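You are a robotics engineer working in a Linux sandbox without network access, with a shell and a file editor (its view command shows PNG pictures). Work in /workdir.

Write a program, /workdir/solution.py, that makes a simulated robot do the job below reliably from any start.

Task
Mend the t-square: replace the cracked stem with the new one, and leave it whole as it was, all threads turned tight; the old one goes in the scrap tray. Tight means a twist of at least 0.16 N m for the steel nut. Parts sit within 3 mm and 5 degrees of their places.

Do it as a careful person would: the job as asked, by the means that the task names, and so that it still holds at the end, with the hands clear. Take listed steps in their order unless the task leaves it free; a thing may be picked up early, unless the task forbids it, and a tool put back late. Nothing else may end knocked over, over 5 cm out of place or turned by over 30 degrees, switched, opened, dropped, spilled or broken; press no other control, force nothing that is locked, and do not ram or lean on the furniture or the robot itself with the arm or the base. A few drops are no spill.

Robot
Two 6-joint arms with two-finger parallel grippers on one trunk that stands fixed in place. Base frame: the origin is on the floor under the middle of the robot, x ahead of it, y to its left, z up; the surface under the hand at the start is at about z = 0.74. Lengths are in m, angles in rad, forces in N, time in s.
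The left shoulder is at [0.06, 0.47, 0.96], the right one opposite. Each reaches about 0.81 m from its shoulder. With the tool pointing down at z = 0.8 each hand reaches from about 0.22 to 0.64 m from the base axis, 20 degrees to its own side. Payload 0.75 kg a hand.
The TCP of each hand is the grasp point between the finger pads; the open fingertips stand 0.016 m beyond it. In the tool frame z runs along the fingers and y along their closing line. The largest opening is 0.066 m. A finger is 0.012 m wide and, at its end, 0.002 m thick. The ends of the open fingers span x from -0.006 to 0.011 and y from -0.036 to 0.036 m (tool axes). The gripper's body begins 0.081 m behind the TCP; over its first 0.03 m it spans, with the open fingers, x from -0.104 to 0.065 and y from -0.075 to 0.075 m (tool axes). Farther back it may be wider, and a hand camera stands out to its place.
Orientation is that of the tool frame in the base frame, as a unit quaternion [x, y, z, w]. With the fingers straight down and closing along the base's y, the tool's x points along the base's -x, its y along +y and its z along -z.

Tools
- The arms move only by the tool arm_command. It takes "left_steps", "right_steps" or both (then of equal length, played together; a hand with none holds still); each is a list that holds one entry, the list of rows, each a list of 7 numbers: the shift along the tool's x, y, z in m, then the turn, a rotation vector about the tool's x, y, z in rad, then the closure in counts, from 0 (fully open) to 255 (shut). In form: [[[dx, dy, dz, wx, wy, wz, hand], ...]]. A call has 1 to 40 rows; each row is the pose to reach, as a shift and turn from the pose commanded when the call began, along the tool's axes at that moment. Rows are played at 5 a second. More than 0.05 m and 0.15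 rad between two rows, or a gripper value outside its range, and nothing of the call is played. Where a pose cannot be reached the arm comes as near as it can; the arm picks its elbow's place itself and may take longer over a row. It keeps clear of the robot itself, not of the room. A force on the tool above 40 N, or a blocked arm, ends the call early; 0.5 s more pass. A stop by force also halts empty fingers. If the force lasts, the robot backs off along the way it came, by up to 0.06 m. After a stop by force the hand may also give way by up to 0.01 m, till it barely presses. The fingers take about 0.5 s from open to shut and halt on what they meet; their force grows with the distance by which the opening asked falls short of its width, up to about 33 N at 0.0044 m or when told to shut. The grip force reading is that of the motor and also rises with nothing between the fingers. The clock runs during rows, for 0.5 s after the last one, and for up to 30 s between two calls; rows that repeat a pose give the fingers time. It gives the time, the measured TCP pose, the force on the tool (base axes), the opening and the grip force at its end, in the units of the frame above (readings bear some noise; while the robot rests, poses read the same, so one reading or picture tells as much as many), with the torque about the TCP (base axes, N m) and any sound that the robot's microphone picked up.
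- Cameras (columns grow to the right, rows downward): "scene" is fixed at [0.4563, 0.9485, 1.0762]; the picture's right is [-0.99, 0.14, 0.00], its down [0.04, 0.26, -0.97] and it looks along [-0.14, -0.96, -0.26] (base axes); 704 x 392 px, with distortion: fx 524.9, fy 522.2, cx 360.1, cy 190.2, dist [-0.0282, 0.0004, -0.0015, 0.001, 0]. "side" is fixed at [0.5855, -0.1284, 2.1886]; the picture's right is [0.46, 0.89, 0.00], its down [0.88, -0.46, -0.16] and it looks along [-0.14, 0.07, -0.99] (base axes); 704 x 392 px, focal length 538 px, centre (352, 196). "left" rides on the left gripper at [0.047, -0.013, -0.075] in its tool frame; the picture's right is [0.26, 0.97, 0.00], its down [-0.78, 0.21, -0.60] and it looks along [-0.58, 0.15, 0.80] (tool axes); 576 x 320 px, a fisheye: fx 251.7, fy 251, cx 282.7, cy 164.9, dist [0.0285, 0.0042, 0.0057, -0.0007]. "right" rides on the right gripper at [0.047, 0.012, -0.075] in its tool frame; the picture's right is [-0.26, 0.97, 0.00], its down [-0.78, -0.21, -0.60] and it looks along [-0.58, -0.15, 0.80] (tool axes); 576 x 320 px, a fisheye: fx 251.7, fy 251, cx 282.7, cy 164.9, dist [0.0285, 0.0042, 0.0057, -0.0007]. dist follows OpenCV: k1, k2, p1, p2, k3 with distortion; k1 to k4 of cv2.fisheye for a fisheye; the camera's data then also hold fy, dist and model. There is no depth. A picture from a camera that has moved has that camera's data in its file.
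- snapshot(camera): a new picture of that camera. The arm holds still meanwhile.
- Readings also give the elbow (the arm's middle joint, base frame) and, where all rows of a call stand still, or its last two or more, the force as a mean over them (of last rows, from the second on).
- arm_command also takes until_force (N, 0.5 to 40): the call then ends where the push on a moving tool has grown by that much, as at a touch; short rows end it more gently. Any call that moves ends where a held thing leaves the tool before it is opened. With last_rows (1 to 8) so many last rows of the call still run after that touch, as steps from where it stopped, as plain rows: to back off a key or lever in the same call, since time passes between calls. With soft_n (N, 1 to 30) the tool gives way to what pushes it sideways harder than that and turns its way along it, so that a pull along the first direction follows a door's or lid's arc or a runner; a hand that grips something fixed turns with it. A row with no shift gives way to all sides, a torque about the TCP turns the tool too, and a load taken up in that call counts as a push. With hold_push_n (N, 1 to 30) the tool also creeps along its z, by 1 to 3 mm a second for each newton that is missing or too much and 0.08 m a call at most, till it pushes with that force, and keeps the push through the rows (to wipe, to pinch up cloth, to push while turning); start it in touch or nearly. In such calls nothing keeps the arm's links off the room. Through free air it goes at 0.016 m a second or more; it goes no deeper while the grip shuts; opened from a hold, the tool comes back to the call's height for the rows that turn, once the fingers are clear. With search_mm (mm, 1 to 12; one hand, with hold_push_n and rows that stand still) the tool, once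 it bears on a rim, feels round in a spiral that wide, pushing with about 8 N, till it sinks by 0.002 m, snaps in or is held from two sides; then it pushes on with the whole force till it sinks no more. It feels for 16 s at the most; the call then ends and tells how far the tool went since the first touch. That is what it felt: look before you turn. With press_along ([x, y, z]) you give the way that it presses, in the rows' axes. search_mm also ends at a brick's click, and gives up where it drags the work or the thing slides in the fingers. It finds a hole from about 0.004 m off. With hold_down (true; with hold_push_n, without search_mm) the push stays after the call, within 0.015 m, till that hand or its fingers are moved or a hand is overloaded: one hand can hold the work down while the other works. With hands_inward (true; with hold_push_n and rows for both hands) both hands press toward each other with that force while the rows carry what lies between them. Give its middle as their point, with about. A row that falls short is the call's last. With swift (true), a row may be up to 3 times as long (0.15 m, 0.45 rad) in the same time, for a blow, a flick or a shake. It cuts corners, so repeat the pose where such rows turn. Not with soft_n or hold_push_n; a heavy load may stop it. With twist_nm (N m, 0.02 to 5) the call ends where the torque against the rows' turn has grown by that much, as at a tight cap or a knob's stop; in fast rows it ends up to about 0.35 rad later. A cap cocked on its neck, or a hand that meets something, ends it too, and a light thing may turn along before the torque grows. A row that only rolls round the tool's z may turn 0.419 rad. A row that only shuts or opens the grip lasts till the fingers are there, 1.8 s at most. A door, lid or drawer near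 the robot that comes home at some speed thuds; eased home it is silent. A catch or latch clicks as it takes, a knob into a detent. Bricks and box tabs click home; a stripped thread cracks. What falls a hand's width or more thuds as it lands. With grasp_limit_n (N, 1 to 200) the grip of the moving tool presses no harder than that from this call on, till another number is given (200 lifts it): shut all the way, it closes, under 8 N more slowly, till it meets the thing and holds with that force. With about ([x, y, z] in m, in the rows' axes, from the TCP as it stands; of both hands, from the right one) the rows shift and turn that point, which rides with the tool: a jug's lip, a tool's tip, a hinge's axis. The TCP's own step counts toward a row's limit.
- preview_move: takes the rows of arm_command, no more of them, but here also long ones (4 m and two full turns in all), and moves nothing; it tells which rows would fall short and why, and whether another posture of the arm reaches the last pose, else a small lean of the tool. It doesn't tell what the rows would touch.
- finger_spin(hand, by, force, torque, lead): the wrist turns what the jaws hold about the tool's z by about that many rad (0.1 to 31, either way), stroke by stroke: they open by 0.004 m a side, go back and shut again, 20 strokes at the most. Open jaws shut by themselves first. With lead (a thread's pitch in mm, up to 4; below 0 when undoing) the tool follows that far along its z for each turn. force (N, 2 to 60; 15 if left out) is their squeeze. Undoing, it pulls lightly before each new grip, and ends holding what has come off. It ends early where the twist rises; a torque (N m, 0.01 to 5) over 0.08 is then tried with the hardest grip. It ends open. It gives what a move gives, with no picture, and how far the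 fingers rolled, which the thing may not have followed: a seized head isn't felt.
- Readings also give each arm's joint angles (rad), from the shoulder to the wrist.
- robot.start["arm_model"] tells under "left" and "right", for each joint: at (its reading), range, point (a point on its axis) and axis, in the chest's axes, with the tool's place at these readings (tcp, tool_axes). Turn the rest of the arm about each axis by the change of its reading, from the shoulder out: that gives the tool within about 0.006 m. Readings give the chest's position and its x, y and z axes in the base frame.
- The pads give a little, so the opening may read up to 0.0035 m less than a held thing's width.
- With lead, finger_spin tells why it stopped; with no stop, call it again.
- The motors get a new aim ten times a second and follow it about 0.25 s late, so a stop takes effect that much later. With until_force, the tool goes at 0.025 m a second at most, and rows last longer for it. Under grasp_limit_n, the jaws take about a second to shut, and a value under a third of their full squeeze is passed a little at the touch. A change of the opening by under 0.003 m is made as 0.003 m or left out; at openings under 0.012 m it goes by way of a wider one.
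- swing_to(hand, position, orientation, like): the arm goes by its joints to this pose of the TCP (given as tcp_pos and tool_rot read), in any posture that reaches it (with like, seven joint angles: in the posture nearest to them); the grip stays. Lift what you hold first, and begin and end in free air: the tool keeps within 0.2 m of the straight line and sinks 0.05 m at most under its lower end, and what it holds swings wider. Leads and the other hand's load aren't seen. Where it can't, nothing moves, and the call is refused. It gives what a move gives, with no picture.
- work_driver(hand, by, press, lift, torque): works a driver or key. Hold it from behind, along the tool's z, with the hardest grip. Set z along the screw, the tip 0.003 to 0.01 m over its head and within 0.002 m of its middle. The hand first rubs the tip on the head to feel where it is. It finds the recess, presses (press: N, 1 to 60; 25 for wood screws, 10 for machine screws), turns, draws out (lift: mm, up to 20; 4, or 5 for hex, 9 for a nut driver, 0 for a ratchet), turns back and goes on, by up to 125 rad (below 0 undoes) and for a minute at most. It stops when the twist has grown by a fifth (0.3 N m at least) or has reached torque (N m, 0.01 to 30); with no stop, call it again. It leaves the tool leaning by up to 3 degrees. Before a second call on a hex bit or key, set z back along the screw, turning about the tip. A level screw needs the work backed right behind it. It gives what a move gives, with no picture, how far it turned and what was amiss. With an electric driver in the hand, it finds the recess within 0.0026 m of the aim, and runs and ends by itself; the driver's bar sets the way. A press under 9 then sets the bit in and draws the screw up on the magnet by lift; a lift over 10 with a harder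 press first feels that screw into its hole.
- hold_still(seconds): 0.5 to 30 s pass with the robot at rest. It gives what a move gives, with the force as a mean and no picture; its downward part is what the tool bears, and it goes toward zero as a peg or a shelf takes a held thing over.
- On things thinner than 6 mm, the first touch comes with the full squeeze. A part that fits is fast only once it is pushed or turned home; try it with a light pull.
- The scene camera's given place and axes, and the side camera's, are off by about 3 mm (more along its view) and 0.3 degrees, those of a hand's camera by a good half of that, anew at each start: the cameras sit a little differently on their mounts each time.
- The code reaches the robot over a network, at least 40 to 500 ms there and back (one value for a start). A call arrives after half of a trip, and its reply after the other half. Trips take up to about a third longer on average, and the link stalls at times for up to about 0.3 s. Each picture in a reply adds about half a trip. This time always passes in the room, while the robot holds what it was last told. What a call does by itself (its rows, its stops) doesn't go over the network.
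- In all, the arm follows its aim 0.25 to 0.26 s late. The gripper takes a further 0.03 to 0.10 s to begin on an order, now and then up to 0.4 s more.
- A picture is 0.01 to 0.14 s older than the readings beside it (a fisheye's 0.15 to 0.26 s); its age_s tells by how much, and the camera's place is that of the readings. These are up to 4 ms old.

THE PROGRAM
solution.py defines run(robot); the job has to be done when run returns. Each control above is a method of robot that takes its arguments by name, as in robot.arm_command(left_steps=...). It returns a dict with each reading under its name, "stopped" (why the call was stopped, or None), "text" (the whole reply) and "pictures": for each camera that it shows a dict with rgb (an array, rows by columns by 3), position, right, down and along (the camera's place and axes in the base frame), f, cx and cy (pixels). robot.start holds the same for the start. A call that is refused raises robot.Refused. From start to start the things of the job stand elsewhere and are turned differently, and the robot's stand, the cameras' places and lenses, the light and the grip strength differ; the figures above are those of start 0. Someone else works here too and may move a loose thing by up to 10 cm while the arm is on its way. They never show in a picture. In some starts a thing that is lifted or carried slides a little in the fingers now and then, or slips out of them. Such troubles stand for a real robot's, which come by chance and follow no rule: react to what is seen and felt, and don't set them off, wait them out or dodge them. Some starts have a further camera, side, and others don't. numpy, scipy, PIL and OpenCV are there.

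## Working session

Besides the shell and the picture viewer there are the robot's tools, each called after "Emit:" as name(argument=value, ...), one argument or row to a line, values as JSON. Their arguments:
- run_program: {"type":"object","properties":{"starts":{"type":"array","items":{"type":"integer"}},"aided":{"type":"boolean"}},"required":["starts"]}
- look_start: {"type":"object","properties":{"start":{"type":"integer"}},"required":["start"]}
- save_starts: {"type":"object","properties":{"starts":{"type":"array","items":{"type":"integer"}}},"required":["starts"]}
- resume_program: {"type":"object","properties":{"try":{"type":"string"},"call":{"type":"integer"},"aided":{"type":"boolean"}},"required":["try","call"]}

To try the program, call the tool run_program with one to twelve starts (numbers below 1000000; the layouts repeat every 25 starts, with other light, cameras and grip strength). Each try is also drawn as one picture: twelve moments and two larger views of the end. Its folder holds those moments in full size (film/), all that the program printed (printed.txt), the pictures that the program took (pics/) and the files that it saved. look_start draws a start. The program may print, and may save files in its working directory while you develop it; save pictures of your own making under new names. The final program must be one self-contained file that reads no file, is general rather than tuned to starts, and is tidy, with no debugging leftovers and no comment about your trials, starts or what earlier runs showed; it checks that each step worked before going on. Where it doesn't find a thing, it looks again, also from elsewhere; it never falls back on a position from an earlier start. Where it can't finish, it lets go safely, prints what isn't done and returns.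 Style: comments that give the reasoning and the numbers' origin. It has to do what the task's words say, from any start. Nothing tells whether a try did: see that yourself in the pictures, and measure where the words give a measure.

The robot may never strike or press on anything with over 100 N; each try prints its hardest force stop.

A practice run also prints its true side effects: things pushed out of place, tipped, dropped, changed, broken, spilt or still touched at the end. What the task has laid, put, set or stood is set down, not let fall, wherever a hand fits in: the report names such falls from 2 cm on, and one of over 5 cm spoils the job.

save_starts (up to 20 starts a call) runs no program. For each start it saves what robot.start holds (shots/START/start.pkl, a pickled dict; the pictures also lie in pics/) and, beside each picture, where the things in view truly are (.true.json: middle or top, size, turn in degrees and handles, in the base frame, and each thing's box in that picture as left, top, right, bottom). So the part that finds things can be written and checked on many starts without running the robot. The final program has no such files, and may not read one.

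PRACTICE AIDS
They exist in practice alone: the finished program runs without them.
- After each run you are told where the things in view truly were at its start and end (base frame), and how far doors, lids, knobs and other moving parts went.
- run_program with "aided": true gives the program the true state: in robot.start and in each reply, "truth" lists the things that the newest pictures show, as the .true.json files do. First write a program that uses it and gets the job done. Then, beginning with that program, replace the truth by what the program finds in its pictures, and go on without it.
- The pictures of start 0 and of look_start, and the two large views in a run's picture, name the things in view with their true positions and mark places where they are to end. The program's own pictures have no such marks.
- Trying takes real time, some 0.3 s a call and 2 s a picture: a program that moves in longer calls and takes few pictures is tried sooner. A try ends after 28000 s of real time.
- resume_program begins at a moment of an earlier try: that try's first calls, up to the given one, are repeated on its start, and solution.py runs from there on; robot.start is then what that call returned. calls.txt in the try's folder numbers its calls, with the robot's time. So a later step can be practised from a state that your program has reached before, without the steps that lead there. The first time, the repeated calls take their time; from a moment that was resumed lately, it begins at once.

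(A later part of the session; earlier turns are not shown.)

```bash
cd /workdir && ls && wc -l parts/* && cat parts/10_geometry.py parts/20_models.py
```

```text
aided.py
build.sh
bundle.py
dev.py
e1.py
e2.py
e3.py
e4.py
e5.py
e_base.py
err1.py
errmodel.py
exp_base.py
exp_common.py
fing.py
fingers0.py
geo1.py
geo2.py
harness.py
kin0.py
lag.py
lay.py
mont.py
o1.txt
o2.txt
parts
parts_v1
pics
reach.py
res.py
runs
shots
show.py
solution.py
start0
summ.py
t_nut.py
t_nut2.py
t_nut3.py
t_spot.py
t_strip.py
t_tray.py
tips.py
tri.py
v
  130 parts/10_geometry.py
  133 parts/20_models.py
  215 parts/30_fit.py
   92 parts/35_find.py
  296 parts/40_arm.py
   91 parts/50_world.py
  165 parts/60_eyes.py
  333 parts/70_job.py
 1455 total
import cv2
import numpy as np
from scipy.ndimage import maximum_filter1d
from scipy.spatial.transform import Rotation

MM = 1e-3
DEG = np.pi / 180
UP = np.array([0.0, 0.0, 1.0])


# ---------------------------------------------------------------- poses (4 x 4 matrices)

def turn(vector):
    return Rotation.from_rotvec(vector).as_matrix()


def turn_of(matrix):
    return Rotation.from_matrix(matrix).as_rotvec()


def pose(position=(0, 0, 0), rotation=None):
    T = np.eye(4)
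    T[:3, 3] = position
    if rotation is not None:
        T[:3, :3] = rotation
    return T


def flat_pose(x, y, z, yaw=0.0):
    return pose((x, y, z), turn(UP * yaw))


def inverse(T):
    return pose(-T[:3, :3].T @ T[:3, 3], T[:3, :3].T)


def apply(T, points):
    return np.asarray(points, float) @ T[:3, :3].T + T[:3, 3]


def nudge(step):
    """The pose that a shift and a rotation vector, six numbers in all, stand for."""
    return pose(step[:3], turn(step[3:]))


def step_of(T):
    return np.r_[T[:3, 3], turn_of(T[:3, :3])]


def carry_over(T):
    """6 x 6 matrix that rewrites a small step in T's own axes as a step in the outer axes."""
    R, p = T[:3, :3], T[:3, 3]
    return np.block([[R, np.cross(p, R.T).T], [np.zeros((3, 3)), R]])


def spread(shift, angle):
    """Covariance of a step from standard deviations, one or three for each half."""
    return np.diag(np.r_[np.broadcast_to(shift, 3), np.broadcast_to(angle, 3)] ** 2)


def yaw_of(T):
    return np.arctan2(T[1, 0], T[0, 0])


def wrap(angle, period=2 * np.pi):
    return (angle + period / 2) % period - period / 2


def unit(v):
    v = np.asarray(v, float)
    return v / (np.linalg.norm(v, axis=-1, keepdims=True) + 1e-12)


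# ---------------------------------------------------------------- pictures

class View:
    """One picture with its lens. `pose` is the camera's place as the robot gives it."""

    def __init__(self, picture):
        self.rgb = np.asarray(picture["rgb"], np.float32)
        self.height, self.width = self.rgb.shape[:2]
        self.focal = np.array([picture["f"], picture.get("fy", picture["f"])])
        self.centre = np.array([picture["cx"], picture["cy"]])
        self.fisheye = picture.get("model") == "fisheye"
        self.dist = np.r_[picture.get("dist", []), np.zeros(5)][:5]
        axes = np.array([picture["right"], picture["down"], picture["along"]]).T
        self.pose = pose(picture["position"], Rotation.from_matrix(axes).as_matrix())
        # In logarithms a shadow only adds a constant, so an edge keeps its contrast in the
        # shade of the hand. The 6 grey levels keep the grain of black pixels from blowing up.
        self.log = np.log(cv2.GaussianBlur(self.rgb, (0, 0), 0.6) + 6)

    def project(self, points):
        """Pixels of points in camera axes (OpenCV's two lens models)."""
        x, y, z = np.moveaxis(np.asarray(points, float), -1, 0)
        k = self.dist
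        if self.fisheye:
            r = np.hypot(x, y) + 1e-12
            t = np.minimum(np.arctan2(r, z), 2.0)
            scale = t * (1 + k[0] * t**2 + k[1] * t**4 + k[2] * t**6 + k[3] * t**8) / r
            u, v = x * scale, y * scale
        else:
            z = np.maximum(z, 0.5 * np.hypot(x, y) + 1e-9)
            x, y = x / z, y / z
            r2 = x * x + y * y
            radial = 1 + k[0] * r2 + k[1] * r2**2 + k[4] * r2**3
            u = x * radial + 2 * k[2] * x * y + k[3] * (r2 + 2 * x * x)
            v = y * radial + 2 * k[3] * x * y + k[2] * (r2 + 2 * y * y)
        return np.stack([u, v], -1) * self.focal + self.centre

    def rays(self, pixels):
        """Unit directions, in camera axes, of the hand camera's pixels."""
        xy = (np.asarray(pixels, float) - self.centre) / self.focal
        r = np.linalg.norm(xy, axis=-1, keepdims=True) + 1e-12
        t, k = np.minimum(r, 1.6), self.dist
        for _ in range(6):
            t = np.minimum(r, 1.6) / (1 + k[0] * t**2 + k[1] * t**4 + k[2] * t**6 + k[3] * t**8)
        return np.concatenate([xy / r * np.sin(t), np.cos(t)], -1)

    def inside(self, pixels, margin=3):
        u, v = pixels[..., 0], pixels[..., 1]
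        ok = (u > margin) & (v > margin) & (u < self.width - 1 - margin) & (v < self.height - 1 - margin)
        if self.fisheye:  # its picture is a disc as wide as the frame
            ok &= np.linalg.norm(pixels - self.centre, axis=-1) < 0.485 * self.width - margin
        return ok

    def sample(self, image, pixels):
        """Values of `image` at a 2-D array of pixels."""
        pixels = np.asarray(pixels, np.float32)
        return cv2.remap(image, pixels[..., 0], pixels[..., 1], cv2.INTER_LINEAR,
                         borderMode=cv2.BORDER_REPLICATE)


# ---------------------------------------------------------------- shapes of the things

# Colours in full light. Only their ratios count, so exposure and colour cast drop out.
COLOURS = {
    "mat": (120, 160, 125), "plate": (205, 205, 205), "board": (150, 150, 150),
    "maple": (235, 200, 150), "ebony": (55, 50, 48), "walnut": (115, 75, 55),
    "block": (220, 180, 115), "strip": (50, 50, 52), "steel": (190, 190, 185),
    "brass": (215, 180, 100), "hole": (30, 25, 20), "tray": (200, 70, 65), "finger": (40, 40, 40),
}
LOG_COLOUR = {name: np.log(np.array(rgb, float)) for name, rgb in COLOURS.items()}
SIDE_SHADE = np.log(0.65)  # the lamps hang overhead, so upright faces are the darker ones


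class Prism:
    """An upright convex prism; outline (counter-clockwise) and heights are given in mm."""

    def __init__(self, outline, low, high, material, pitch=4.0):
        self.outline = np.array(outline, float) * MM
        self.low, self.high, self.material, self.pitch = low * MM, high * MM, material, pitch * MM

    def planes(self):
        along = np.roll(self.outline, -1, 0) - self.outline
        normal = unit(np.c_[along[:, 1], -along[:, 0], np.zeros(len(along))])
        offset = (normal[:, :2] * self.outline).sum(1)
        return np.vstack([normal, UP, -UP]), np.r_[offset, self.high, -self.low]

    def rims(self):
        """Points and tangents along the upper and the lower rim."""
        points, tangents = [], []
        for a, b in zip(self.outline, np.roll(self.outline, -1, 0)):
            length = np.linalg.norm(b - a)
            count = max(1, int(round(length / max(self.pitch, length / 40))))
            for share in (np.arange(count) + 0.5) / count:
                for z in (self.high, self.low) if self.high - self.low > MM else (self.high,):
                    points.append(np.r_[a + share * (b - a), z])
                    tangents.append(np.r_[(b - a) / length, 0])
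        return np.array(points), np.array(tangents)


def box(x0, x1, y0, y1, low, high, material, pitch=4.0):
    x0, x1 = sorted((x0, x1))
    y0, y1 = sorted((y0, y1))
    return Prism([(x0, y0), (x1, y0), (x1, y1), (x0, y1)], low, high, material, pitch)


def disc(x, y, radius, low, high, material, sides=24):
    a = np.arange(sides) * 2 * np.pi / sides
    r = radius / np.cos(np.pi / sides)
    return Prism(np.c_[x + r * np.cos(a), y + r * np.sin(a)], low, high, material)


class Shape:
    """A rigid thing made of prisms, with points along its rims to look for in pictures."""

    def __init__(self, prisms):
        self.prisms = prisms
        self.planes = [p.planes() for p in prisms]
        rims = [p.rims() for p in prisms]
        self.points = np.vstack([r[0] for r in rims])
        self.tangents = np.vstack([r[1] for r in rims])
        self.owner = np.concatenate([np.full(len(r[0]), k) for k, r in enumerate(rims)])

    def hit(self, T, rays):
        """Distance and log colour at which the camera's rays meet this shape, posed at T."""
        eye, rays = inverse(T)[:3, 3], rays @ T[:3, :3]
        depth, colour = np.full(len(rays), np.inf), np.zeros((len(rays), 3))
        which = np.full(len(rays), -1)
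        for k, (normal, offset) in enumerate(self.planes):
            rate = rays @ normal.T + 1e-12
            t = (offset - normal @ eye) / rate
            entries = np.where(rate < 0, t, -np.inf)
            enter, leave = entries.max(1), np.where(rate > 0, t, np.inf).min(1)
            first = (enter < leave) & (enter > 0) & (enter < depth)
            upright = entries[first].argmax(1) < len(offset) - 2
            depth[first], which[first] = enter[first], k
            colour[first] = LOG_COLOUR[self.prisms[k].material] + SIDE_SHADE * upright[:, None]
        return depth, colour, which


def pair(make):
    return make(1) + make(-1)


def hole(x, y, radius, top, sides=16):
    return disc(x, y, radius, top - 0.1, top + 0.02, "hole", sides)


def rounded_bar(radius, reach, low, high, material):
    a = np.linspace(0, np.pi, 9)
    end = np.c_[radius * np.cos(a), reach + radius * np.sin(a)]
    return Prism(np.vstack([end, -end]), low, high, material, pitch=2.5)


# The parts' sizes in mm, measured in close pictures. The jig's frame has its origin on the mat
# under the middle of the two studs, x along the stem toward its tail, z up. Stem, strip and nut
# have theirs in their lower faces, at the middle of their holes.
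STUD_Y, STUD_TOP, PLATE_TOP = 32 * MM, 51 * MM, 14 * MM
STEM_SEAT, STRIP_SEAT, NUT_SEAT, BOARD_SEAT = 28 * MM, 33 * MM, 41 * MM, 20 * MM
STEM_WIDTH, STRIP_WIDTH, NUT_WIDTH = 44 * MM, 24 * MM, 23 * MM
STEM_HEIGHT, STRIP_HEIGHT, NUT_HEIGHT = 5 * MM, 8 * MM, 13 * MM
JIG = Shape(
    [box(-35, 315, -90, 90, 0, 14, "plate"), box(-18, 18, -75, 75, 14, 27.3, "walnut"),
     box(245, 265, -30, 30, 14, 28, "block")]
    + pair(lambda s: [box(-14, 14, s * 75.5, s * 84, 14, 22, "block"),
                      box(18.4, 27, s * 44, s * 72, 14, 22, "block"),
                      box(-27, -18.4, s * 44, s * 72, 14, 22, "block"),
                      disc(0, s * 32, 3, 28, 50.7, "brass", 12)]))
STEM = Shape(
    [Prism([(-18, -46), (18, -46), (36, -22), (36, 22), (18, 46), (-18, 46)], 0, 5, "maple"),
     box(36, 286, -19.2, 19.2, 0, 5, "maple"), hole(268, 0, 3.5, 5)]
    + pair(lambda s: [box(36, 281, s * 19.2, s * 22, 0, 5, "ebony"), hole(0, s * 32, 3.3, 5)]))
STRIP = Shape([rounded_bar(12, 35, 0, 8, "strip")] + pair(lambda s: [hole(0, s * 32, 3.3, 8)]))
TRAY = Shape([box(-182, 182, -67, 67, 0, 4, "tray")]
             + pair(lambda s: [box(-185, 185, s * 67, s * 70, 0, 30, "tray"),
                               box(s * 182, s * 185, -70, 70, 0, 30, "tray")]))
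BOARD = Shape([box(-26, 294, -55, 55, 0, 8, "board"), box(34, 44, -32, 32, 8, 20, "block"),
               box(227, 237, -32, 32, 8, 20, "block")])
NUT = Shape([disc(0, 0, 12.1, 4, 12.5, "steel", 36), hole(0, 0, 3.2, 12.5, 20)])  # its knurled ring

# Straight stretches of the +y finger's outline in the tool frame, shut (mm): two ends, a point
# inside the finger, and how many points to look at. Triangulated from the jaws' known travel.
FINGER_LINES = [((-2.64, 0.3, 14), (-25.02, 6.45, -48), (8, 4, -20), 20),
                ((8.4, 3.23, 15), (15.02, 17.31, -18), (3, 3, 0), 14),
                ((6, 0, 16.87), (-2, 0, 16.28), (3, 2, 10), 5),
                ((24.26, 13, -43), (25.03, 22, -43), (20, 17, -50), 5)]
# Corners of a finger's blade and of its knuckle, for the part of the picture that they hide.
FINGER_HULLS = [[(8.4, 0, 17), (8.4, 3.3, 17), (-2.6, 0, 16.5), (-25, 6, -48), (19, 26, -38),
                 (-15, 27, -55), (19, 5, -38)],
                [(-25, 6, -48), (0, 5, -75), (17, 27, -75), (25, 27, -53), (25, 26, -42),
                 (25, 7, -45), (19, 26, -38), (-15, 27, -55)]]
TIP = 16 * MM  # the fingertips stand this far beyond the TCP
```

```bash
cd /workdir && cat parts/30_fit.py parts/35_find.py
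```

```text
# ---------------------------------------------------------------- fitting shapes to pictures

class Edges:
    """Edge points in camera axes, with their pixels, normals and the colour step to expect."""

    def __init__(self, view, points, tangents, contrast=None, any_hue=False):
        self.view, self.points, self.tangents = view, points, tangents
        self.contrast, self.any_hue = contrast, any_hue
        self.pixels = view.project(points)
        self.along = unit(view.project(points + 1e-5 * tangents) - self.pixels)
        self.normal = np.c_[-self.along[:, 1], self.along[:, 0]]

    def only(self, keep):
        contrast = None if self.contrast is None else self.contrast[keep]
        return Edges(self.view, self.points[keep], self.tangents[keep], contrast, self.any_hue)

    def jacobian(self):
        """Pixels that each point moves along its normal for a small step in camera axes."""
        moved = [self.view.project(self.points + 1e-6 * e) - self.pixels for e in np.eye(3)]
        shift = np.stack([(m * self.normal).sum(1) for m in moved], 1) / 1e-6
        return np.c_[shift, np.cross(self.points, shift)]

    def profiles(self, image, offsets):
        """The picture across each edge, averaged over 3 pixels along it against the grain."""
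        grid = self.pixels[:, None] + offsets[None, :, None] * self.normal[:, None]
        return sum(self.view.sample(image, grid + k * self.along[:, None]) for k in (-1, 0, 1)) / 3

    def answer(self, before, after):
        """How well steps in log colour (point x offset x channel) agree with the expected one, 0 to 1.

        Shadows change brightness but not hue, so hue counts three times as much. Where no
        step is given, any will do that stands out of the grain.
        """
        def stretched(c):
            grey = c.mean(-1, keepdims=True)
            return grey + (c - grey) * (0 if self.any_hue else 3)
        want, got = stretched(self.contrast)[:, None], stretched(after - before)
        size = np.linalg.norm(want, axis=-1)
        along = (want * got).sum(-1) / (size + 1e-9)
        stray = np.sqrt(np.maximum((got**2).sum(-1) - along**2, 0))
        grain = 0.02 + 4 * np.exp(-(before + after).mean(-1) / 2)  # about 4 grey levels
        strength = np.where(size > 0, along - 0.6 * stray, np.linalg.norm(after - before, axis=-1) - grain)
        return np.tanh(np.maximum(strength, 0) / (0.15 + 0.25 * size))

    def table(self, reach):
        """Agreement at whole-pixel offsets from -reach to reach along each normal."""
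        values = self.profiles(self.view.log, np.arange(-reach - 1, reach + 2.0))
        return self.answer(values[:, :-2], values[:, 2:])

    def locate(self, reach):
        """Offset and agreement of the best edge near each point, to a fraction of a pixel."""
        offsets = np.arange(-reach - 1, reach + 1.01, 0.5)
        values = self.profiles(self.view.rgb, offsets) + 6
        step = values[:, 4:] - values[:, :-4]
        agreement = self.answer(np.log(values[:, :-4]), np.log(values[:, 4:]))
        # The logarithm would pull the edge to its dark side, so the peak is taken on grey levels.
        step = step / values.mean(1, keepdims=True)
        slope = np.where(self.contrast.any(1)[:, None], (step * unit(self.contrast)[:, None]).sum(-1),
                         np.linalg.norm(step, axis=-1))
        peak = np.zeros(slope.shape, bool)
        peak[:, 1:-1] = (slope[:, 1:-1] >= slope[:, :-2]) & (slope[:, 1:-1] > slope[:, 2:])
        offsets = offsets[2:-2]
        merit = peak * agreement * np.exp(-0.5 * (offsets / reach) ** 2)
        rows, k = np.arange(len(slope)), np.clip(merit.argmax(1), 1, len(offsets) - 2)
        a, b, c = slope[rows, k - 1], slope[rows, k], slope[rows, k + 1]
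        fraction = np.clip((a - c) / (2 * (a - 2 * b + c) - 1e-9), -0.5, 0.5)
        return offsets[k] + 0.5 * fraction, (peak * agreement)[rows, k]


def visible_edges(view, shape, T, others=(), hidden=None):
    """The rim points of a shape that the camera sees and that part two different colours."""
    edges = Edges(view, apply(T, shape.points), shape.tangents @ T[:3, :3].T)
    keep = view.inside(edges.pixels) & (edges.points[:, 2] > 0.01)
    if hidden is not None:
        keep &= view.sample(hidden, edges.pixels[None])[0] == 0
    edges, owner = edges.only(keep), shape.owner[keep]
    distance = np.linalg.norm(edges.points, axis=1)
    colours, own, covered = [], False, False
    for offset in (-1.2, 1.2, -0.15, 0.15):
        rays = view.rays(edges.pixels + offset * edges.normal)
        depth, colour, which = shape.hit(T, rays)
        colour[np.isinf(depth)] = LOG_COLOUR["mat"]
        for other, place in others:
            other_depth, other_colour, _ = other.hit(place, rays)
            nearer = other_depth < depth
            depth[nearer], colour[nearer], which[nearer] = other_depth[nearer], other_colour[nearer], -1
        colours.append(colour)
        if abs(offset) < 1:
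            own, covered = own | (which == owner), covered | (which != owner) & (depth < distance - MM)
    edges.contrast = colours[1] - colours[0]
    close = colours[3] - colours[2]
    # The fold between two faces of one material may be lit either way, so it is left out.
    keep = own & ~covered & close.any(1) & (np.abs(np.abs(close) + SIDE_SHADE).max(1) > 0.001)
    # Glossy parts mirror the room and holes show what lies below: either may be the lighter side.
    shiny = np.array([prism.material in ("steel", "strip", "hole") for prism in shape.prisms])[owner]
    edges.contrast[shiny] = 0
    keep &= shiny | (np.linalg.norm(close, axis=1) > 0.1) & ((unit(close) * unit(edges.contrast)).sum(1) > 0.8)
    keep &= np.abs((unit(edges.points) * edges.tangents).sum(1)) < 0.97
    return edges.only(keep)


class Fit:
    """A pose in camera axes, its covariance, and the share of the expected edges that were found."""

    def __init__(self, T, expected=0, covariance=None, support=0.0, count=0):
        self.T, self.expected, self.covariance = T, expected, covariance
        self.support, self.count = support, count


def search(edges, covariance, rng):
    """The step within the prior that brings most points onto edges: a shrinking random search."""
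    J = edges.jacobian()
    root = np.linalg.cholesky(covariance + 1e-14 * np.eye(6))
    motion = J @ root
    reach = int(np.clip(3 * np.percentile(np.linalg.norm(motion, axis=1), 80), 4, 70))
    table = edges.table(reach)
    rows = np.arange(len(J))
    samples = np.vstack([np.zeros(6), 1.2 * rng.standard_normal((6000, 6))])
    blur = reach / 9
    while True:
        width = 2 * int(blur) + 1
        wide = cv2.blur(maximum_filter1d(table, width, axis=1), (width, 1))
        wide = np.pad(wide - 0.8 * wide.mean(1, keepdims=True), ((0, 0), (1, 1)))
        index = np.clip(np.rint(samples @ motion.T).astype(int) + reach + 1, 0, 2 * reach + 2)
        score = wide[rows, index].mean(1) - 0.002 * (samples**2).sum(1)
        best = samples[np.argsort(-score)[:40]]
        if blur < 0.6:
            return root @ best[0]
        # Scatter anew around the best, by as much as moves the points about one blur width.
        local = np.linalg.inv(motion.T @ motion / len(J) / (0.6 * blur) ** 2 + 4 * np.eye(6))
        scatter = rng.standard_normal((2000, 6)) @ np.linalg.cholesky(local).T
        samples = np.vstack([best, np.repeat(best, 50, 0) + scatter])
        blur *= 0.7


def fit(edges_at, T, covariance, least=12):
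    """Fits a pose to a picture. `edges_at(T)` gives the edges to expect at a pose."""
    rng = np.random.default_rng(0)
    guess, prior = T, np.linalg.inv(covariance + 1e-14 * np.eye(6))
    edges = edges_at(T)
    expected = len(edges.points)
    if expected < least:
        return Fit(T, expected)
    stride = 1 + expected // 400
    T = nudge(search(edges.only(slice(None, None, stride)), covariance, rng)) @ T
    for reach in (4, 3, 2, 2):
        edges = edges_at(T)
        if len(edges.points) < least:
            return Fit(T, expected)
        offset, agreement = edges.locate(reach)
        J, step, error = edges.jacobian(), np.zeros(6), step_of(T @ inverse(guess))
        for _ in range(5):
            miss = offset - J @ step
            # Neighbouring points err together, so each counts as good to a whole pixel only.
            weight = agreement**2 / (1 + (miss / (0.3 * reach)) ** 2) ** 2
            information = J.T @ (weight[:, None] * J)
            step = np.linalg.solve(information + prior, J.T @ (weight * offset) - prior @ error)
        T = nudge(step) @ T
    found = (agreement > 0.3) & (np.abs(offset - J @ step) < 1.0)
    # In the hand's shadow an edge may drown in the grain; there a miss counts only a third.
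    lit = edges.profiles(edges.view.rgb, np.array([-2.0, 2.0])).mean(2).max(1) > 25
    support = found.sum() / np.where(found | lit, 1, 1 / 3).sum()
    result = Fit(T, expected, np.linalg.inv(information + prior), support, int(found.sum()))
    result.edges, result.found, result.miss = edges, found, offset - J @ step  # DEV
    return result


def finger_points(points, side, opening):
    return (np.array(points, float) * MM + [0, opening / 2, 0]) * [1, side, 1]


def finger_edges(view, tool, opening):
    """The fingers' outline: dark inside, lighter outside, whatever lies behind it."""
    points, tangents, within = [], [], []
    for side in (1, -1):
        for a, b, inner, count in FINGER_LINES:
            a, b, inner = finger_points([a, b, inner], side, opening)
            points += list(np.linspace(a, b, count))
            tangents += [unit(b - a)] * count
            within += [inner] * count
    edges = Edges(view, apply(tool, points), np.array(tangents) @ tool[:3, :3].T, any_hue=True)
    outward = np.sign(((edges.pixels - view.project(apply(tool, within))) * edges.normal).sum(1))
    edges.contrast = outward[:, None] * np.ones(3)
    return edges.only(view.inside(edges.pixels, 8))


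def finger_mask(view, tool, opening):
    mask = np.zeros((view.height, view.width), np.uint8)
    for side in (1, -1):
        for hull in FINGER_HULLS:
            corners = apply(tool, finger_points(hull, side, opening))
            # Straight edges bend in a fisheye, so points between the corners are added.
            cloud = np.vstack([(1 - t) * corners[:, None] + t * corners for t in (0, 0.25, 0.5)])
            outline = cv2.convexHull(view.project(cloud.reshape(-1, 3)).astype(np.int32))
            cv2.fillConvexPoly(mask, outline, 1)
    return cv2.dilate(mask, np.ones((9, 9), np.uint8)).astype(np.float32)


class Group(Shape):
    """Several shapes that lie together, each at its own pose."""

    def __init__(self, members):
        self.prisms, self.planes, points, tangents, owner = [], [], [], [], []
        for shape, T in members:
            owner.append(shape.owner + len(self.prisms))
            self.prisms += shape.prisms
            for normal, offset in shape.planes:
                normal = normal @ T[:3, :3].T
                self.planes.append((normal, offset + normal @ T[:3, 3]))
            points.append(apply(T, shape.points))
            tangents.append(shape.tangents @ T[:3, :3].T)
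        self.points, self.tangents = np.vstack(points), np.vstack(tangents)
        self.owner = np.concatenate(owner)


# ---------------------------------------------------------------- searching a picture for a shape

def hues(log):
    """Red against green, and green against blue."""
    return np.stack([log[..., 0] - log[..., 1], log[..., 1] - log[..., 2]], -1)


def kinds(hue, mat):
    """How much a hue looks like mat, grey, wood or the tray's red, going by the mat's own hue."""
    known = hues(np.array([LOG_COLOUR[name] for name in ("mat", "plate", "maple", "tray")]))
    known[3] = (known[2] + known[3]) / 2  # glare and shade leave the red much paler
    distance = (((hue - mat)[..., None, :] - (known - known[0])) ** 2).sum(-1)
    weight = np.exp(-(distance - distance.min(-1, keepdims=True)) / (2 * 0.11**2))
    return weight / weight.sum(-1, keepdims=True)


def colour_plan(shape, cell):
    """Places on and around a shape, seen from above, and each kind of colour's worth there."""
    low, high = shape.points[:, :2].min(0) - 0.02, shape.points[:, :2].max(0) + 0.02
    grid = np.stack(np.meshgrid(*[np.arange(a, b, cell / 2) for a, b in zip(low, high)]), -1)
    places = grid.reshape(-1, 2)
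    depth, colour, _ = shape.hit(pose(-100 * UP), unit(np.c_[places, np.full(len(places), -100)]))
    on = np.isfinite(depth)
    width = 2 * int(0.018 / (cell / 2)) + 1
    near = cv2.dilate(on.reshape(grid.shape[:2]).astype(np.uint8), np.ones((width, width), np.uint8))
    around = (near.ravel() > 0) & ~on
    kind = kinds(hues(colour), hues(LOG_COLOUR["mat"])).argmax(1)
    own = np.bincount(kind[on], minlength=4) > 0.2 * on.sum()
    # Each of the shape's main colours has an equal say, and so has the absence of them around it.
    worth = np.zeros((len(places), 4))
    worth[around] = np.where(own, -1, 1) / around.sum()
    for k in range(4):
        cells = on & (kind == k)
        worth[cells] = np.where(np.arange(4) == k, 1, -1) / max(cells.sum(), 0.2 * on.sum())
    return places, worth / np.abs(worth[:, 0]).sum()


def doubled(x, y):
    """A direction with its angle doubled, so that an edge looks the same from either side."""
    return np.stack([x * x - y * y, 2 * x * y], -1)


def likely_poses(view, camera, shape, height, by_colour, count):
    """Level poses at which a shape's plan best matches the picture, laid flat at a height.

    Big things go by their colours, which a lean of the camera by some degrees leaves in place.
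    Nuts and strip have none of their own, so they go by the direction of their edges.
    """
    eye = inverse(camera)[:3, 3]
    cell = 6 * MM if by_colour else 1.5 * MM
    line = np.arange(-1, 1, cell / (1.5 * (eye[2] - height))) * 1.5 * (eye[2] - height)
    grid = np.stack(np.broadcast_arrays(eye[0] + line, eye[1] + line[:, None], height), -1)
    pixels = view.project(apply(camera, grid))
    clear = view.inside(pixels) & (view.sample(view.blocked, pixels) == 0)
    if not clear.any():
        return []
    if by_colour:
        flat = view.sample(cv2.GaussianBlur(view.log, (0, 0), 1.2), pixels)
        hue, lit = hues(flat), flat.mean(-1) >= np.median(flat[clear].mean(-1))
        greenest = clear & lit & (hue[..., 0] <= np.percentile(hue[clear & lit, 0], 40))
        features = kinds(hue, np.median(hue[greenest], 0)) * np.clip(np.exp(flat.mean(-1)) / 40, 0, 1)[..., None]
        places, worth = colour_plan(shape, cell)
    else:
        flat = view.sample(view.log, pixels)
        features = doubled(*np.gradient(flat, axis=(1, 0))).sum(2)
        features /= np.linalg.norm(features, axis=-1, keepdims=True) + 0.1**2
        top = shape.points[:, 2] > shape.points[:, 2].max() - MM
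        places = shape.points[top, :2]
    features = cv2.GaussianBlur((features * clear[..., None]).astype(np.float32), (0, 0), 0.8)
    middle = (places.min(0) + places.max(0)) / 2
    half = int(np.linalg.norm(places - middle, axis=1).max() / cell) + 2
    features = np.pad(features, ((half, half), (half, half), (0, 0)))
    yaws = np.zeros(1) if shape is NUT else np.arange(-180, 180, 4) * DEG
    scores = []
    for yaw in yaws:
        R = turn(UP * yaw)[:2, :2]
        if not by_colour:
            along = shape.tangents[top, :2] @ R.T
            worth = doubled(along[:, 1], -along[:, 0]) / top.sum()
        column, row = (np.rint((places - middle) @ R.T / cell).astype(int) + half).T
        stencil = np.zeros((2 * half + 1, 2 * half + 1, worth.shape[1]), np.float32)
        np.add.at(stencil, (row, column), worth)
        scores.append(cv2.matchTemplate(features, stencil, cv2.TM_CCORR))
    scores, poses = np.array(scores), []
    for _ in range(count):
        k, row, column = np.unravel_index(scores.argmax(), scores.shape)
        poses.append(flat_pose(*grid[row, column], yaws[k]) @ pose(np.r_[-middle, 0]))
        similar = np.abs(wrap(yaws - yaws[k])) < 20 * DEG
        scores[similar, max(row - 7, 0):row + 8, max(column - 7, 0):column + 8] = -np.inf
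    return poses
```

```bash
cd /workdir && cat parts/40_arm.py parts/50_world.py
```

```text
# ---------------------------------------------------------------- the arms

class GiveUp(Exception):
    """A step could not be finished; the text says which."""


MOVING = [0, 1, 3, 4, 5, 6]  # the third of the seven joints read is fixed
BIG, WRIST = slice(0, 3), slice(3, 6)
MIDDLING = np.array([0.0, 0.5, 1.4, 0.0, 1.25, 0.0])  # a posture at half reach, hand down
OPENING = 0.066


def downward(yaw):
    """Fingers straight down, the side away from the camera (the tool's -x) facing `yaw`."""
    return turn(UP * yaw) @ np.diag([-1.0, 1.0, -1.0])


def heading(T):
    return np.arctan2(-T[1, 0], -T[0, 0])


def raised(T, height):
    return pose(UP * height) @ T


class Chain:
    """The arm's kinematics, from the axes that the robot gives at the start."""

    def __init__(self, model, chest):
        self.zero = np.array(model["at"])[MOVING]
        self.low, self.high = np.array(model["range"])[MOVING].T
        self.points = np.array(model["point"])[MOVING] + chest
        self.axes = unit(np.array(model["axis"])[MOVING])
        self.tool = pose(np.array(model["tcp"]) + chest,
                         Rotation.from_matrix(np.array(model["tool_axes"]).T).as_matrix())
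        self.shoulder = self.points[1]
        self.roll_sense = float(np.sign(self.axes[5] @ self.tool[:3, 2]))

    def forward(self, q, jacobian=False):
        T, lines = np.eye(4), []
        for point, axis, R in zip(self.points, self.axes, turn(self.axes * (q - self.zero)[:, None])):
            lines.append((apply(T, point), T[:3, :3] @ axis))
            T = T @ pose(point - R @ point, R)
        T = T @ self.tool
        if not jacobian:
            return T
        points, axes = np.array(lines).transpose(1, 0, 2)
        return T, np.c_[np.cross(axes, T[:3, 3] - points), axes].T

    def solve(self, target, q):
        """Joint angles for a pose, near q; None if the arm does not get there."""
        q = np.array(q, float)
        for _ in range(40):
            T, J = self.forward(q, True)
            miss = gap(T, target)
            if np.abs(miss).max() < 1e-6:
                return q
            step = np.linalg.solve(J.T @ J + 1e-7 * np.eye(6), J.T @ miss)
            q += step * min(1, 0.4 / np.abs(step).max())
            q[2] = max(q[2], self.low[2] + 0.02)  # the elbow stays up
        return None

    def allows(self, q, margin=0.04):
        return q is not None and (q > self.low + margin).all() and (q < self.high - margin).all()


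def gap(a, b):
    """Shift and turn, in base axes, from pose a to pose b."""
    return np.r_[b[:3, 3] - a[:3, 3], turn_of(b[:3, :3] @ a[:3, :3].T)]


def shifted(T, step):
    step = np.r_[step, np.zeros(6)][:6]
    return pose(T[:3, 3] + step[:3], turn(step[3:]) @ T[:3, :3])


class Arm:
    """One arm, commanded in true poses of its TCP.

    Three things stand between a command and the fingertips. Friction lets the big joints trail
    their command by up to `play`, so every row is pushed on by that much in the way the joint
    has to go. The light wrist joints scatter by about 3 mrad around a steady lag, so only their
    mean lag (`sag`) is made up for. And each joint reads off by an `offset` of up to some
    degrees, which is kept up to date from the hand camera's pictures.
    """

    SCATTER = 3e-3

    def __init__(self, robot, side):
        self.robot, self.side = robot, side
        self.chain = Chain(robot.start["arm_model"][side], np.array(robot.start["chest position"]))
        self.offset = np.zeros(6)
        self.play = np.array([3.0, 10.0, 7.0, 0, 0, 0]) * 1e-3  # until it is measured
        self.sag, self.slack, self.doubt = np.zeros(6), np.zeros(6), 1.0
        self.closure = 0.0
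        self.take(robot.start)
        self.command = self.q.copy()
        self.mount = self.mount_covariance = None  # the tool's pose in its camera's axes

    def take(self, reply):
        """Notes a reply's readings. The TCP reads finer than the joints, so it refines them."""
        self.reply, side = reply, self.side
        q = np.array(reply[side + "_joint angles"])[MOVING]
        T, J = self.chain.forward(q, True)
        self.read = pose(reply[side + "_tcp_pos"], T[:3, :3])
        J = J[:3]
        self.q = q + J.T @ np.linalg.solve(J @ J.T + 0.02 * np.eye(3), self.read[:3, 3] - T[:3, 3])
        self.rest = self.read[:3, 3] - self.chain.forward(self.q)[:3, 3]
        self.opening = reply[side + "_gripper_width"]

    def bearing(self, T):
        out = T[:2, 3] - self.chain.shoulder[:2]
        return np.arctan2(out[1], out[0])

    def true_pose(self, q):
        """Where the TCP truly is at these readings, and the Jacobian there."""
        T, J = self.chain.forward(q + self.offset, True)
        return shifted(T, self.rest), J

    @property
    def tool(self):
        return self.true_pose(self.q)[0]

    @property
    def aim(self):
        """The joints' angles without the wrist's scatter."""
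        return np.r_[self.q[BIG], (self.command - self.sag)[WRIST]]

    def joints_at(self, T):
        """Joint angles for a true pose, the wrist within half a turn; None if out of reach."""
        chain, q = self.chain, MIDDLING.copy()
        q[0] = chain.zero[0] + wrap(self.bearing(T) - self.bearing(chain.tool)) * chain.axes[0, 2]
        q[5] = yaw_of(inverse(chain.forward(q)) @ T) * chain.roll_sense
        q = chain.solve(shifted(T, -self.rest), q)
        if q is not None:
            q -= self.offset
            q[5] = wrap(q[5])
        return q if chain.allows(q) else None

    def reaches(self, T, spare=0.0):
        """Whether the TCP gets to T, and by `spare` farther out."""
        out = turn(UP * self.bearing(T))[:, 0]
        return all(self.joints_at(shifted(T, out * way)) is not None for way in {spare, 0.0})

    def line(self, q, goal, speed):
        """Joint angles, one for each row, along a straight line from q to the joints `goal`."""
        a, b = self.chain.forward(q), self.chain.forward(goal)
        # The wrist cannot pass its stop, so the turn about the vertical follows the joints.
        axes = self.chain.axes
        spin = (goal[0] - q[0]) * np.sign(axes[0, 2]) + (goal[5] - q[5]) * np.sign(axes[5, 2])
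        spin += wrap(yaw_of(b @ inverse(a)) - spin)
        rest = turn_of(turn(-UP * spin) @ b[:3, :3] @ a[:3, :3].T)
        count = int(np.ceil(max(np.linalg.norm(b[:3, 3] - a[:3, 3]) / (0.2 * speed),
                                (abs(spin) + np.linalg.norm(rest)) / 0.11, 1)))
        path = []
        for share in np.arange(1, count + 1) / count:
            T = pose(a[:3, 3] + share * (b[:3, 3] - a[:3, 3]),
                     turn(UP * spin * share) @ turn(rest * share) @ a[:3, :3])
            q = self.chain.solve(T, q)
            if not self.chain.allows(q, 0.0):
                raise GiveUp(f"the {self.side} arm cannot follow a way that it needs")
            path.append(q)
        return path

    def play_rows(self, rows, **options):
        self.take(self.robot.arm_command(**{self.side + "_steps": [rows]}, **options))
        self.closure = rows[-1][6]
        if self.reply["stopped"] or "out of reach" in self.reply["text"]:
            # The robot has changed the command by itself; the lag has to be learnt anew.
            self.command, self.slack, self.doubt = self.q + self.sag, np.zeros(6), 1.0
            return False
        return True

    def send(self, commands, **options):
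        """Plays joint commands as rows. False if the robot ended them early."""
        while commands:
            origin = inverse(self.chain.forward(self.command))
            steps = [step_of(origin @ self.chain.forward(c)) for c in commands[:40]]
            # Rows turn from the call's first pose, so a call ends before half a turn is reached.
            count = min([k for k, step in enumerate(steps) if np.linalg.norm(step[3:]) > 2.8] + [len(steps)])
            if not self.play_rows([[*map(float, step), self.closure] for step in steps[:count]], **options):
                return False
            self.command, commands = commands[count - 1].copy(), commands[count:]
        return True

    def follow(self, path, free=True, **options):
        """Moves the joints along a path, each pushed through its play; `free` if nothing is touched."""
        commands, last, slack = [], self.aim, self.slack.copy()
        before, offset = last.copy(), self.command - last - slack
        for q in path:
            moving = np.abs(q - last) > 4e-4
            slack = np.where(moving, np.sign(q - last) * self.play, slack)
            last = np.where(moving, q, last)
            commands.append(last + slack + offset)
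        if not self.send(commands + commands[-1:], **options):
            return False
        lag = self.command - self.q - offset
        self.slack[BIG] = lag[BIG]
        if free:
            # A joint that has moved trails by its whole play, which shows anew where its sag is.
            went = np.abs(self.q - before) > 3e-3
            self.slack[BIG] = np.where(went, slack, np.clip(lag, -self.play, self.play))[BIG]
            self.doubt += 1e-3**2 + (4e-3 * np.abs(last - before).max()) ** 2
            gain = self.doubt / (self.doubt + self.SCATTER**2)
            self.sag[WRIST] += gain * lag[WRIST]
            self.doubt *= 1 - gain
        return True

    def go(self, *poses, speed=0.15, **options):
        """Straight lines through true poses."""
        path, q = [], self.aim
        for T in poses:
            goal = self.joints_at(T)
            if goal is None:
                raise GiveUp(f"the {self.side} arm cannot reach {np.round(T[:3, 3], 3)}")
            path += self.line(q, goal, speed)
            q = goal
        return self.follow(path, **options)

    def miss(self, T, point):
        """How far the aim is from putting a point of the tool where T has it, and the Jacobian."""
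        aimed, J = self.true_pose(self.aim)
        J[:3] += np.cross(J[3:].T, aimed[:3, :3] @ point).T
        return gap(aimed @ pose(point), T @ pose(point)), J

    def settle(self, T, height=1.5 * MM, lean=0.8 * DEG, point=(0, 0, 0)):
        """Brings a point of the tool where T has it: to within `height`, and exactly across."""
        for tries in range(8, -1, -1):
            miss, J = self.miss(T, point)
            # The big joints stick and jump by millimetres, so the wrist does what it can.
            fine = np.r_[0, 0, 0, np.linalg.solve(J[[0, 1, 5], WRIST], miss[[0, 1, 5]])]
            rest = miss - J @ fine
            near = abs(rest[2]) < height and np.linalg.norm(rest[3:5]) < lean
            if near and (np.abs(fine).max() < 2e-3 or tries < 3) or not tries:
                return near
            self.follow([self.aim + (fine if near else np.linalg.solve(J, miss))])

    def feel_down(self, T, point, depth, stir=0.0):
        """Lowers a point of the tool through where T has it, and `depth` farther.

        Only the shoulder lowers, so the point runs on a known arc however that joint sticks,
        and the wrist is set for the arc to pass through the place. With `stir`, the wrist then
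        circles that wide around it.
        """
        miss, J = self.miss(T, point)
        joints, axes = [1, 3, 4, 5], [0, 1, 2, 5]
        solve = np.zeros((6, 4))
        solve[joints] = np.linalg.inv(J[np.ix_(axes, joints)])
        start, contact = self.aim, self.aim + solve @ miss[axes]
        last = max(contact[1] - depth / J[2, 1], start[1] + 1e-3)
        path = []
        for k, shoulder in enumerate(np.linspace(start[1], last, 24 if stir else 8)):
            radius, phase = stir * min(1, (k + 1) / 14), k * np.pi / 3.5
            path.append(contact + solve @ [radius * np.cos(phase), radius * np.sin(phase), 0,
                                           radius / 0.1 * np.sin(0.4 * phase)])
            path[-1][1] = shoulder
        path.append(np.r_[contact[0], last, contact[2:]])
        return self.follow(path, free=False)

    def measure_play(self):
        """Rocks the big joints to and fro; half of what each loses on turning round is its play."""
        swing = np.array([0.02, 0.045, -0.035, 0, 0, 0])
        centre, lags = self.command.copy(), []
        for way in (1, -1, 1):
            for share in (0.75, 1.0):
                self.send([centre + way * share * swing] * 2)
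            lags.append(self.command - self.q)
        self.sag, self.doubt = (lags[0] + lags[2] + 2 * lags[1]) / 4, self.SCATTER**2 / 3
        # Too much would overshoot back and forth; too little only takes one more correction.
        self.play[BIG] = np.clip(0.85 * np.abs(lags[0] + lags[2] - 2 * lags[1]) / 4, 1e-3, 0.02)[BIG]
        self.slack = np.sign(swing) * self.play

    def roll(self, angle, rate=0.4, **options):
        """Turns the last joint alone: by `angle` about the tool's z, `rate` rad a row."""
        count = max(1, int(np.ceil(abs(angle) / rate)))
        rows = [[0, 0, 0, 0, 0, float(angle * k / count), self.closure] for k in range(1, count + 1)]
        if not self.play_rows(rows, **options):
            return False
        self.command[5] += angle * self.chain.roll_sense
        self.doubt += (4e-3 * abs(wrap(angle))) ** 2
        return True

    def wind(self, to):
        """Rolls the tool to an angle, counted about its z from the middle of the wrist's range."""
        if abs(to - self.rolled) > 0.05:
            self.roll(to - self.rolled)

    @property
    def rolled(self):
        return self.q[5] * self.chain.roll_sense

    def jaws(self, opening):
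        """Opens or shuts the fingers to a width, the arm standing still."""
        self.play_rows([[0, 0, 0, 0, 0, 0, float(np.clip(255 * (1 - opening / OPENING), 0, 255))]] * 2)


# ---------------------------------------------------------------- what is where

MAT = 0.74


class Thing:
    """Something that stands on the mat; its x, y and yaw are part of the map."""

    def __init__(self, name, shape, index):
        self.name, self.shape, self.span = name, shape, slice(index, index + 3)
        self.known = False


class Map:
    """A Kalman filter over both arms' joint offsets and the things' places.

    A picture shows only how a thing lies to the camera. But things lie level at known heights,
    which gives the hand's true lean and height, and the arm's travel between pictures sorts
    out the rest.
    """

    def __init__(self, arms):
        self.arms = arms
        self.spans = {arm: slice(6 * k, 6 * k + 6) for k, arm in enumerate(arms)}
        self.state = np.zeros(6 * len(arms))
        self.covariance = np.zeros((len(self.state),) * 2)
        self.last = {arm: arm.read for arm in arms}
        for arm in arms:
            self.doubt(arm, 5 * MM, 3.5 * DEG, MIDDLING)  # "some millimetres and mostly 2 to 6 degrees"

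    def add(self, name, shape):
        thing = Thing(name, shape, len(self.state))
        self.state = np.r_[self.state, 0, 0, 0]
        self.covariance = np.pad(self.covariance, (0, 3))
        return thing

    def pose(self, thing):
        x, y, yaw = self.state[thing.span]
        return flat_pose(x, y, MAT, yaw)

    def move(self, thing, T):
        self.state[thing.span] = T[0, 3], T[1, 3], yaw_of(T)

    def loosen(self, thing, shift, angle):
        self.covariance[thing.span, thing.span] += np.diag([shift, shift, angle]) ** 2

    def doubt(self, arm, shift, angle, q):
        """Lets the arm's offsets be off by as much more as moves its tool that far in posture q."""
        J = arm.true_pose(q)[1]
        back = np.linalg.solve(J.T @ J + 1e-3 * np.eye(6), J.T)
        self.covariance[self.spans[arm], self.spans[arm]] += back @ spread(shift, angle) @ back.T

    def drift(self, arm):
        """Sag and backlash change with posture: by about 2 % of the way, and with the wrist's turn."""
        moved = gap(self.last[arm], arm.read)
        way, turned = np.linalg.norm(moved[:3]), np.linalg.norm(moved[3:])
        self.last[arm] = arm.read
        self.doubt(arm, min(0.25 * MM + 0.02 * way + 0.6 * MM * turned, 4 * MM),
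                   min(0.1 * DEG + 3 * DEG * way + 0.2 * DEG * turned, 1.0 * DEG), arm.q)

    def expect(self, arm, thing):
        """The thing's pose in camera axes, how the state moves it, and its covariance."""
        (tool, J), T = arm.true_pose(arm.q), self.pose(thing)
        camera = arm.mount @ inverse(tool)
        H = np.zeros((6, len(self.state)))
        H[:, self.spans[arm]] = -carry_over(camera @ pose(tool[:3, 3])) @ J
        H[:, thing.span] = carry_over(camera @ pose(T[:3, 3]))[:, [0, 1, 5]]
        return camera @ T, H, H @ self.covariance @ H.T

    def sighted(self, arm, thing, T):
        """Sets a thing's place anew, known to 8 mm and 3 degrees along the camera's line of sight."""
        self.move(thing, T)
        self.covariance[thing.span, :] = self.covariance[:, thing.span] = 0
        self.loosen(thing, 0.3, 1.0)
        seen, H, _ = self.expect(arm, thing)
        own = inverse(seen @ pose(thing.shape.points.mean(0)))
        x, y, z = own[:3, 3]
        H = np.array([[1, 0, -x / z, 0, 0, 0], [0, 1, -y / z, 0, 0, 0], [0, 0, 0, 0, 0, 1]]) @ carry_over(own) @ H
        shared = H @ self.covariance
        self.covariance -= shared.T @ np.linalg.solve(shared @ H.T + np.diag([8 * MM, 8 * MM, 3 * DEG]) ** 2, shared)

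    def correct(self, arm, thing, found):
        expected, H, prior = self.expect(arm, thing)
        gain = self.covariance @ H.T @ np.linalg.inv(prior)
        self.state = self.state + gain @ step_of(found.T @ inverse(expected))
        self.covariance = self.covariance - gain @ (prior - found.covariance) @ gain.T
        self.covariance = (self.covariance + self.covariance.T) / 2
        for each in self.arms:
            each.offset = self.state[self.spans[each]].copy()
```

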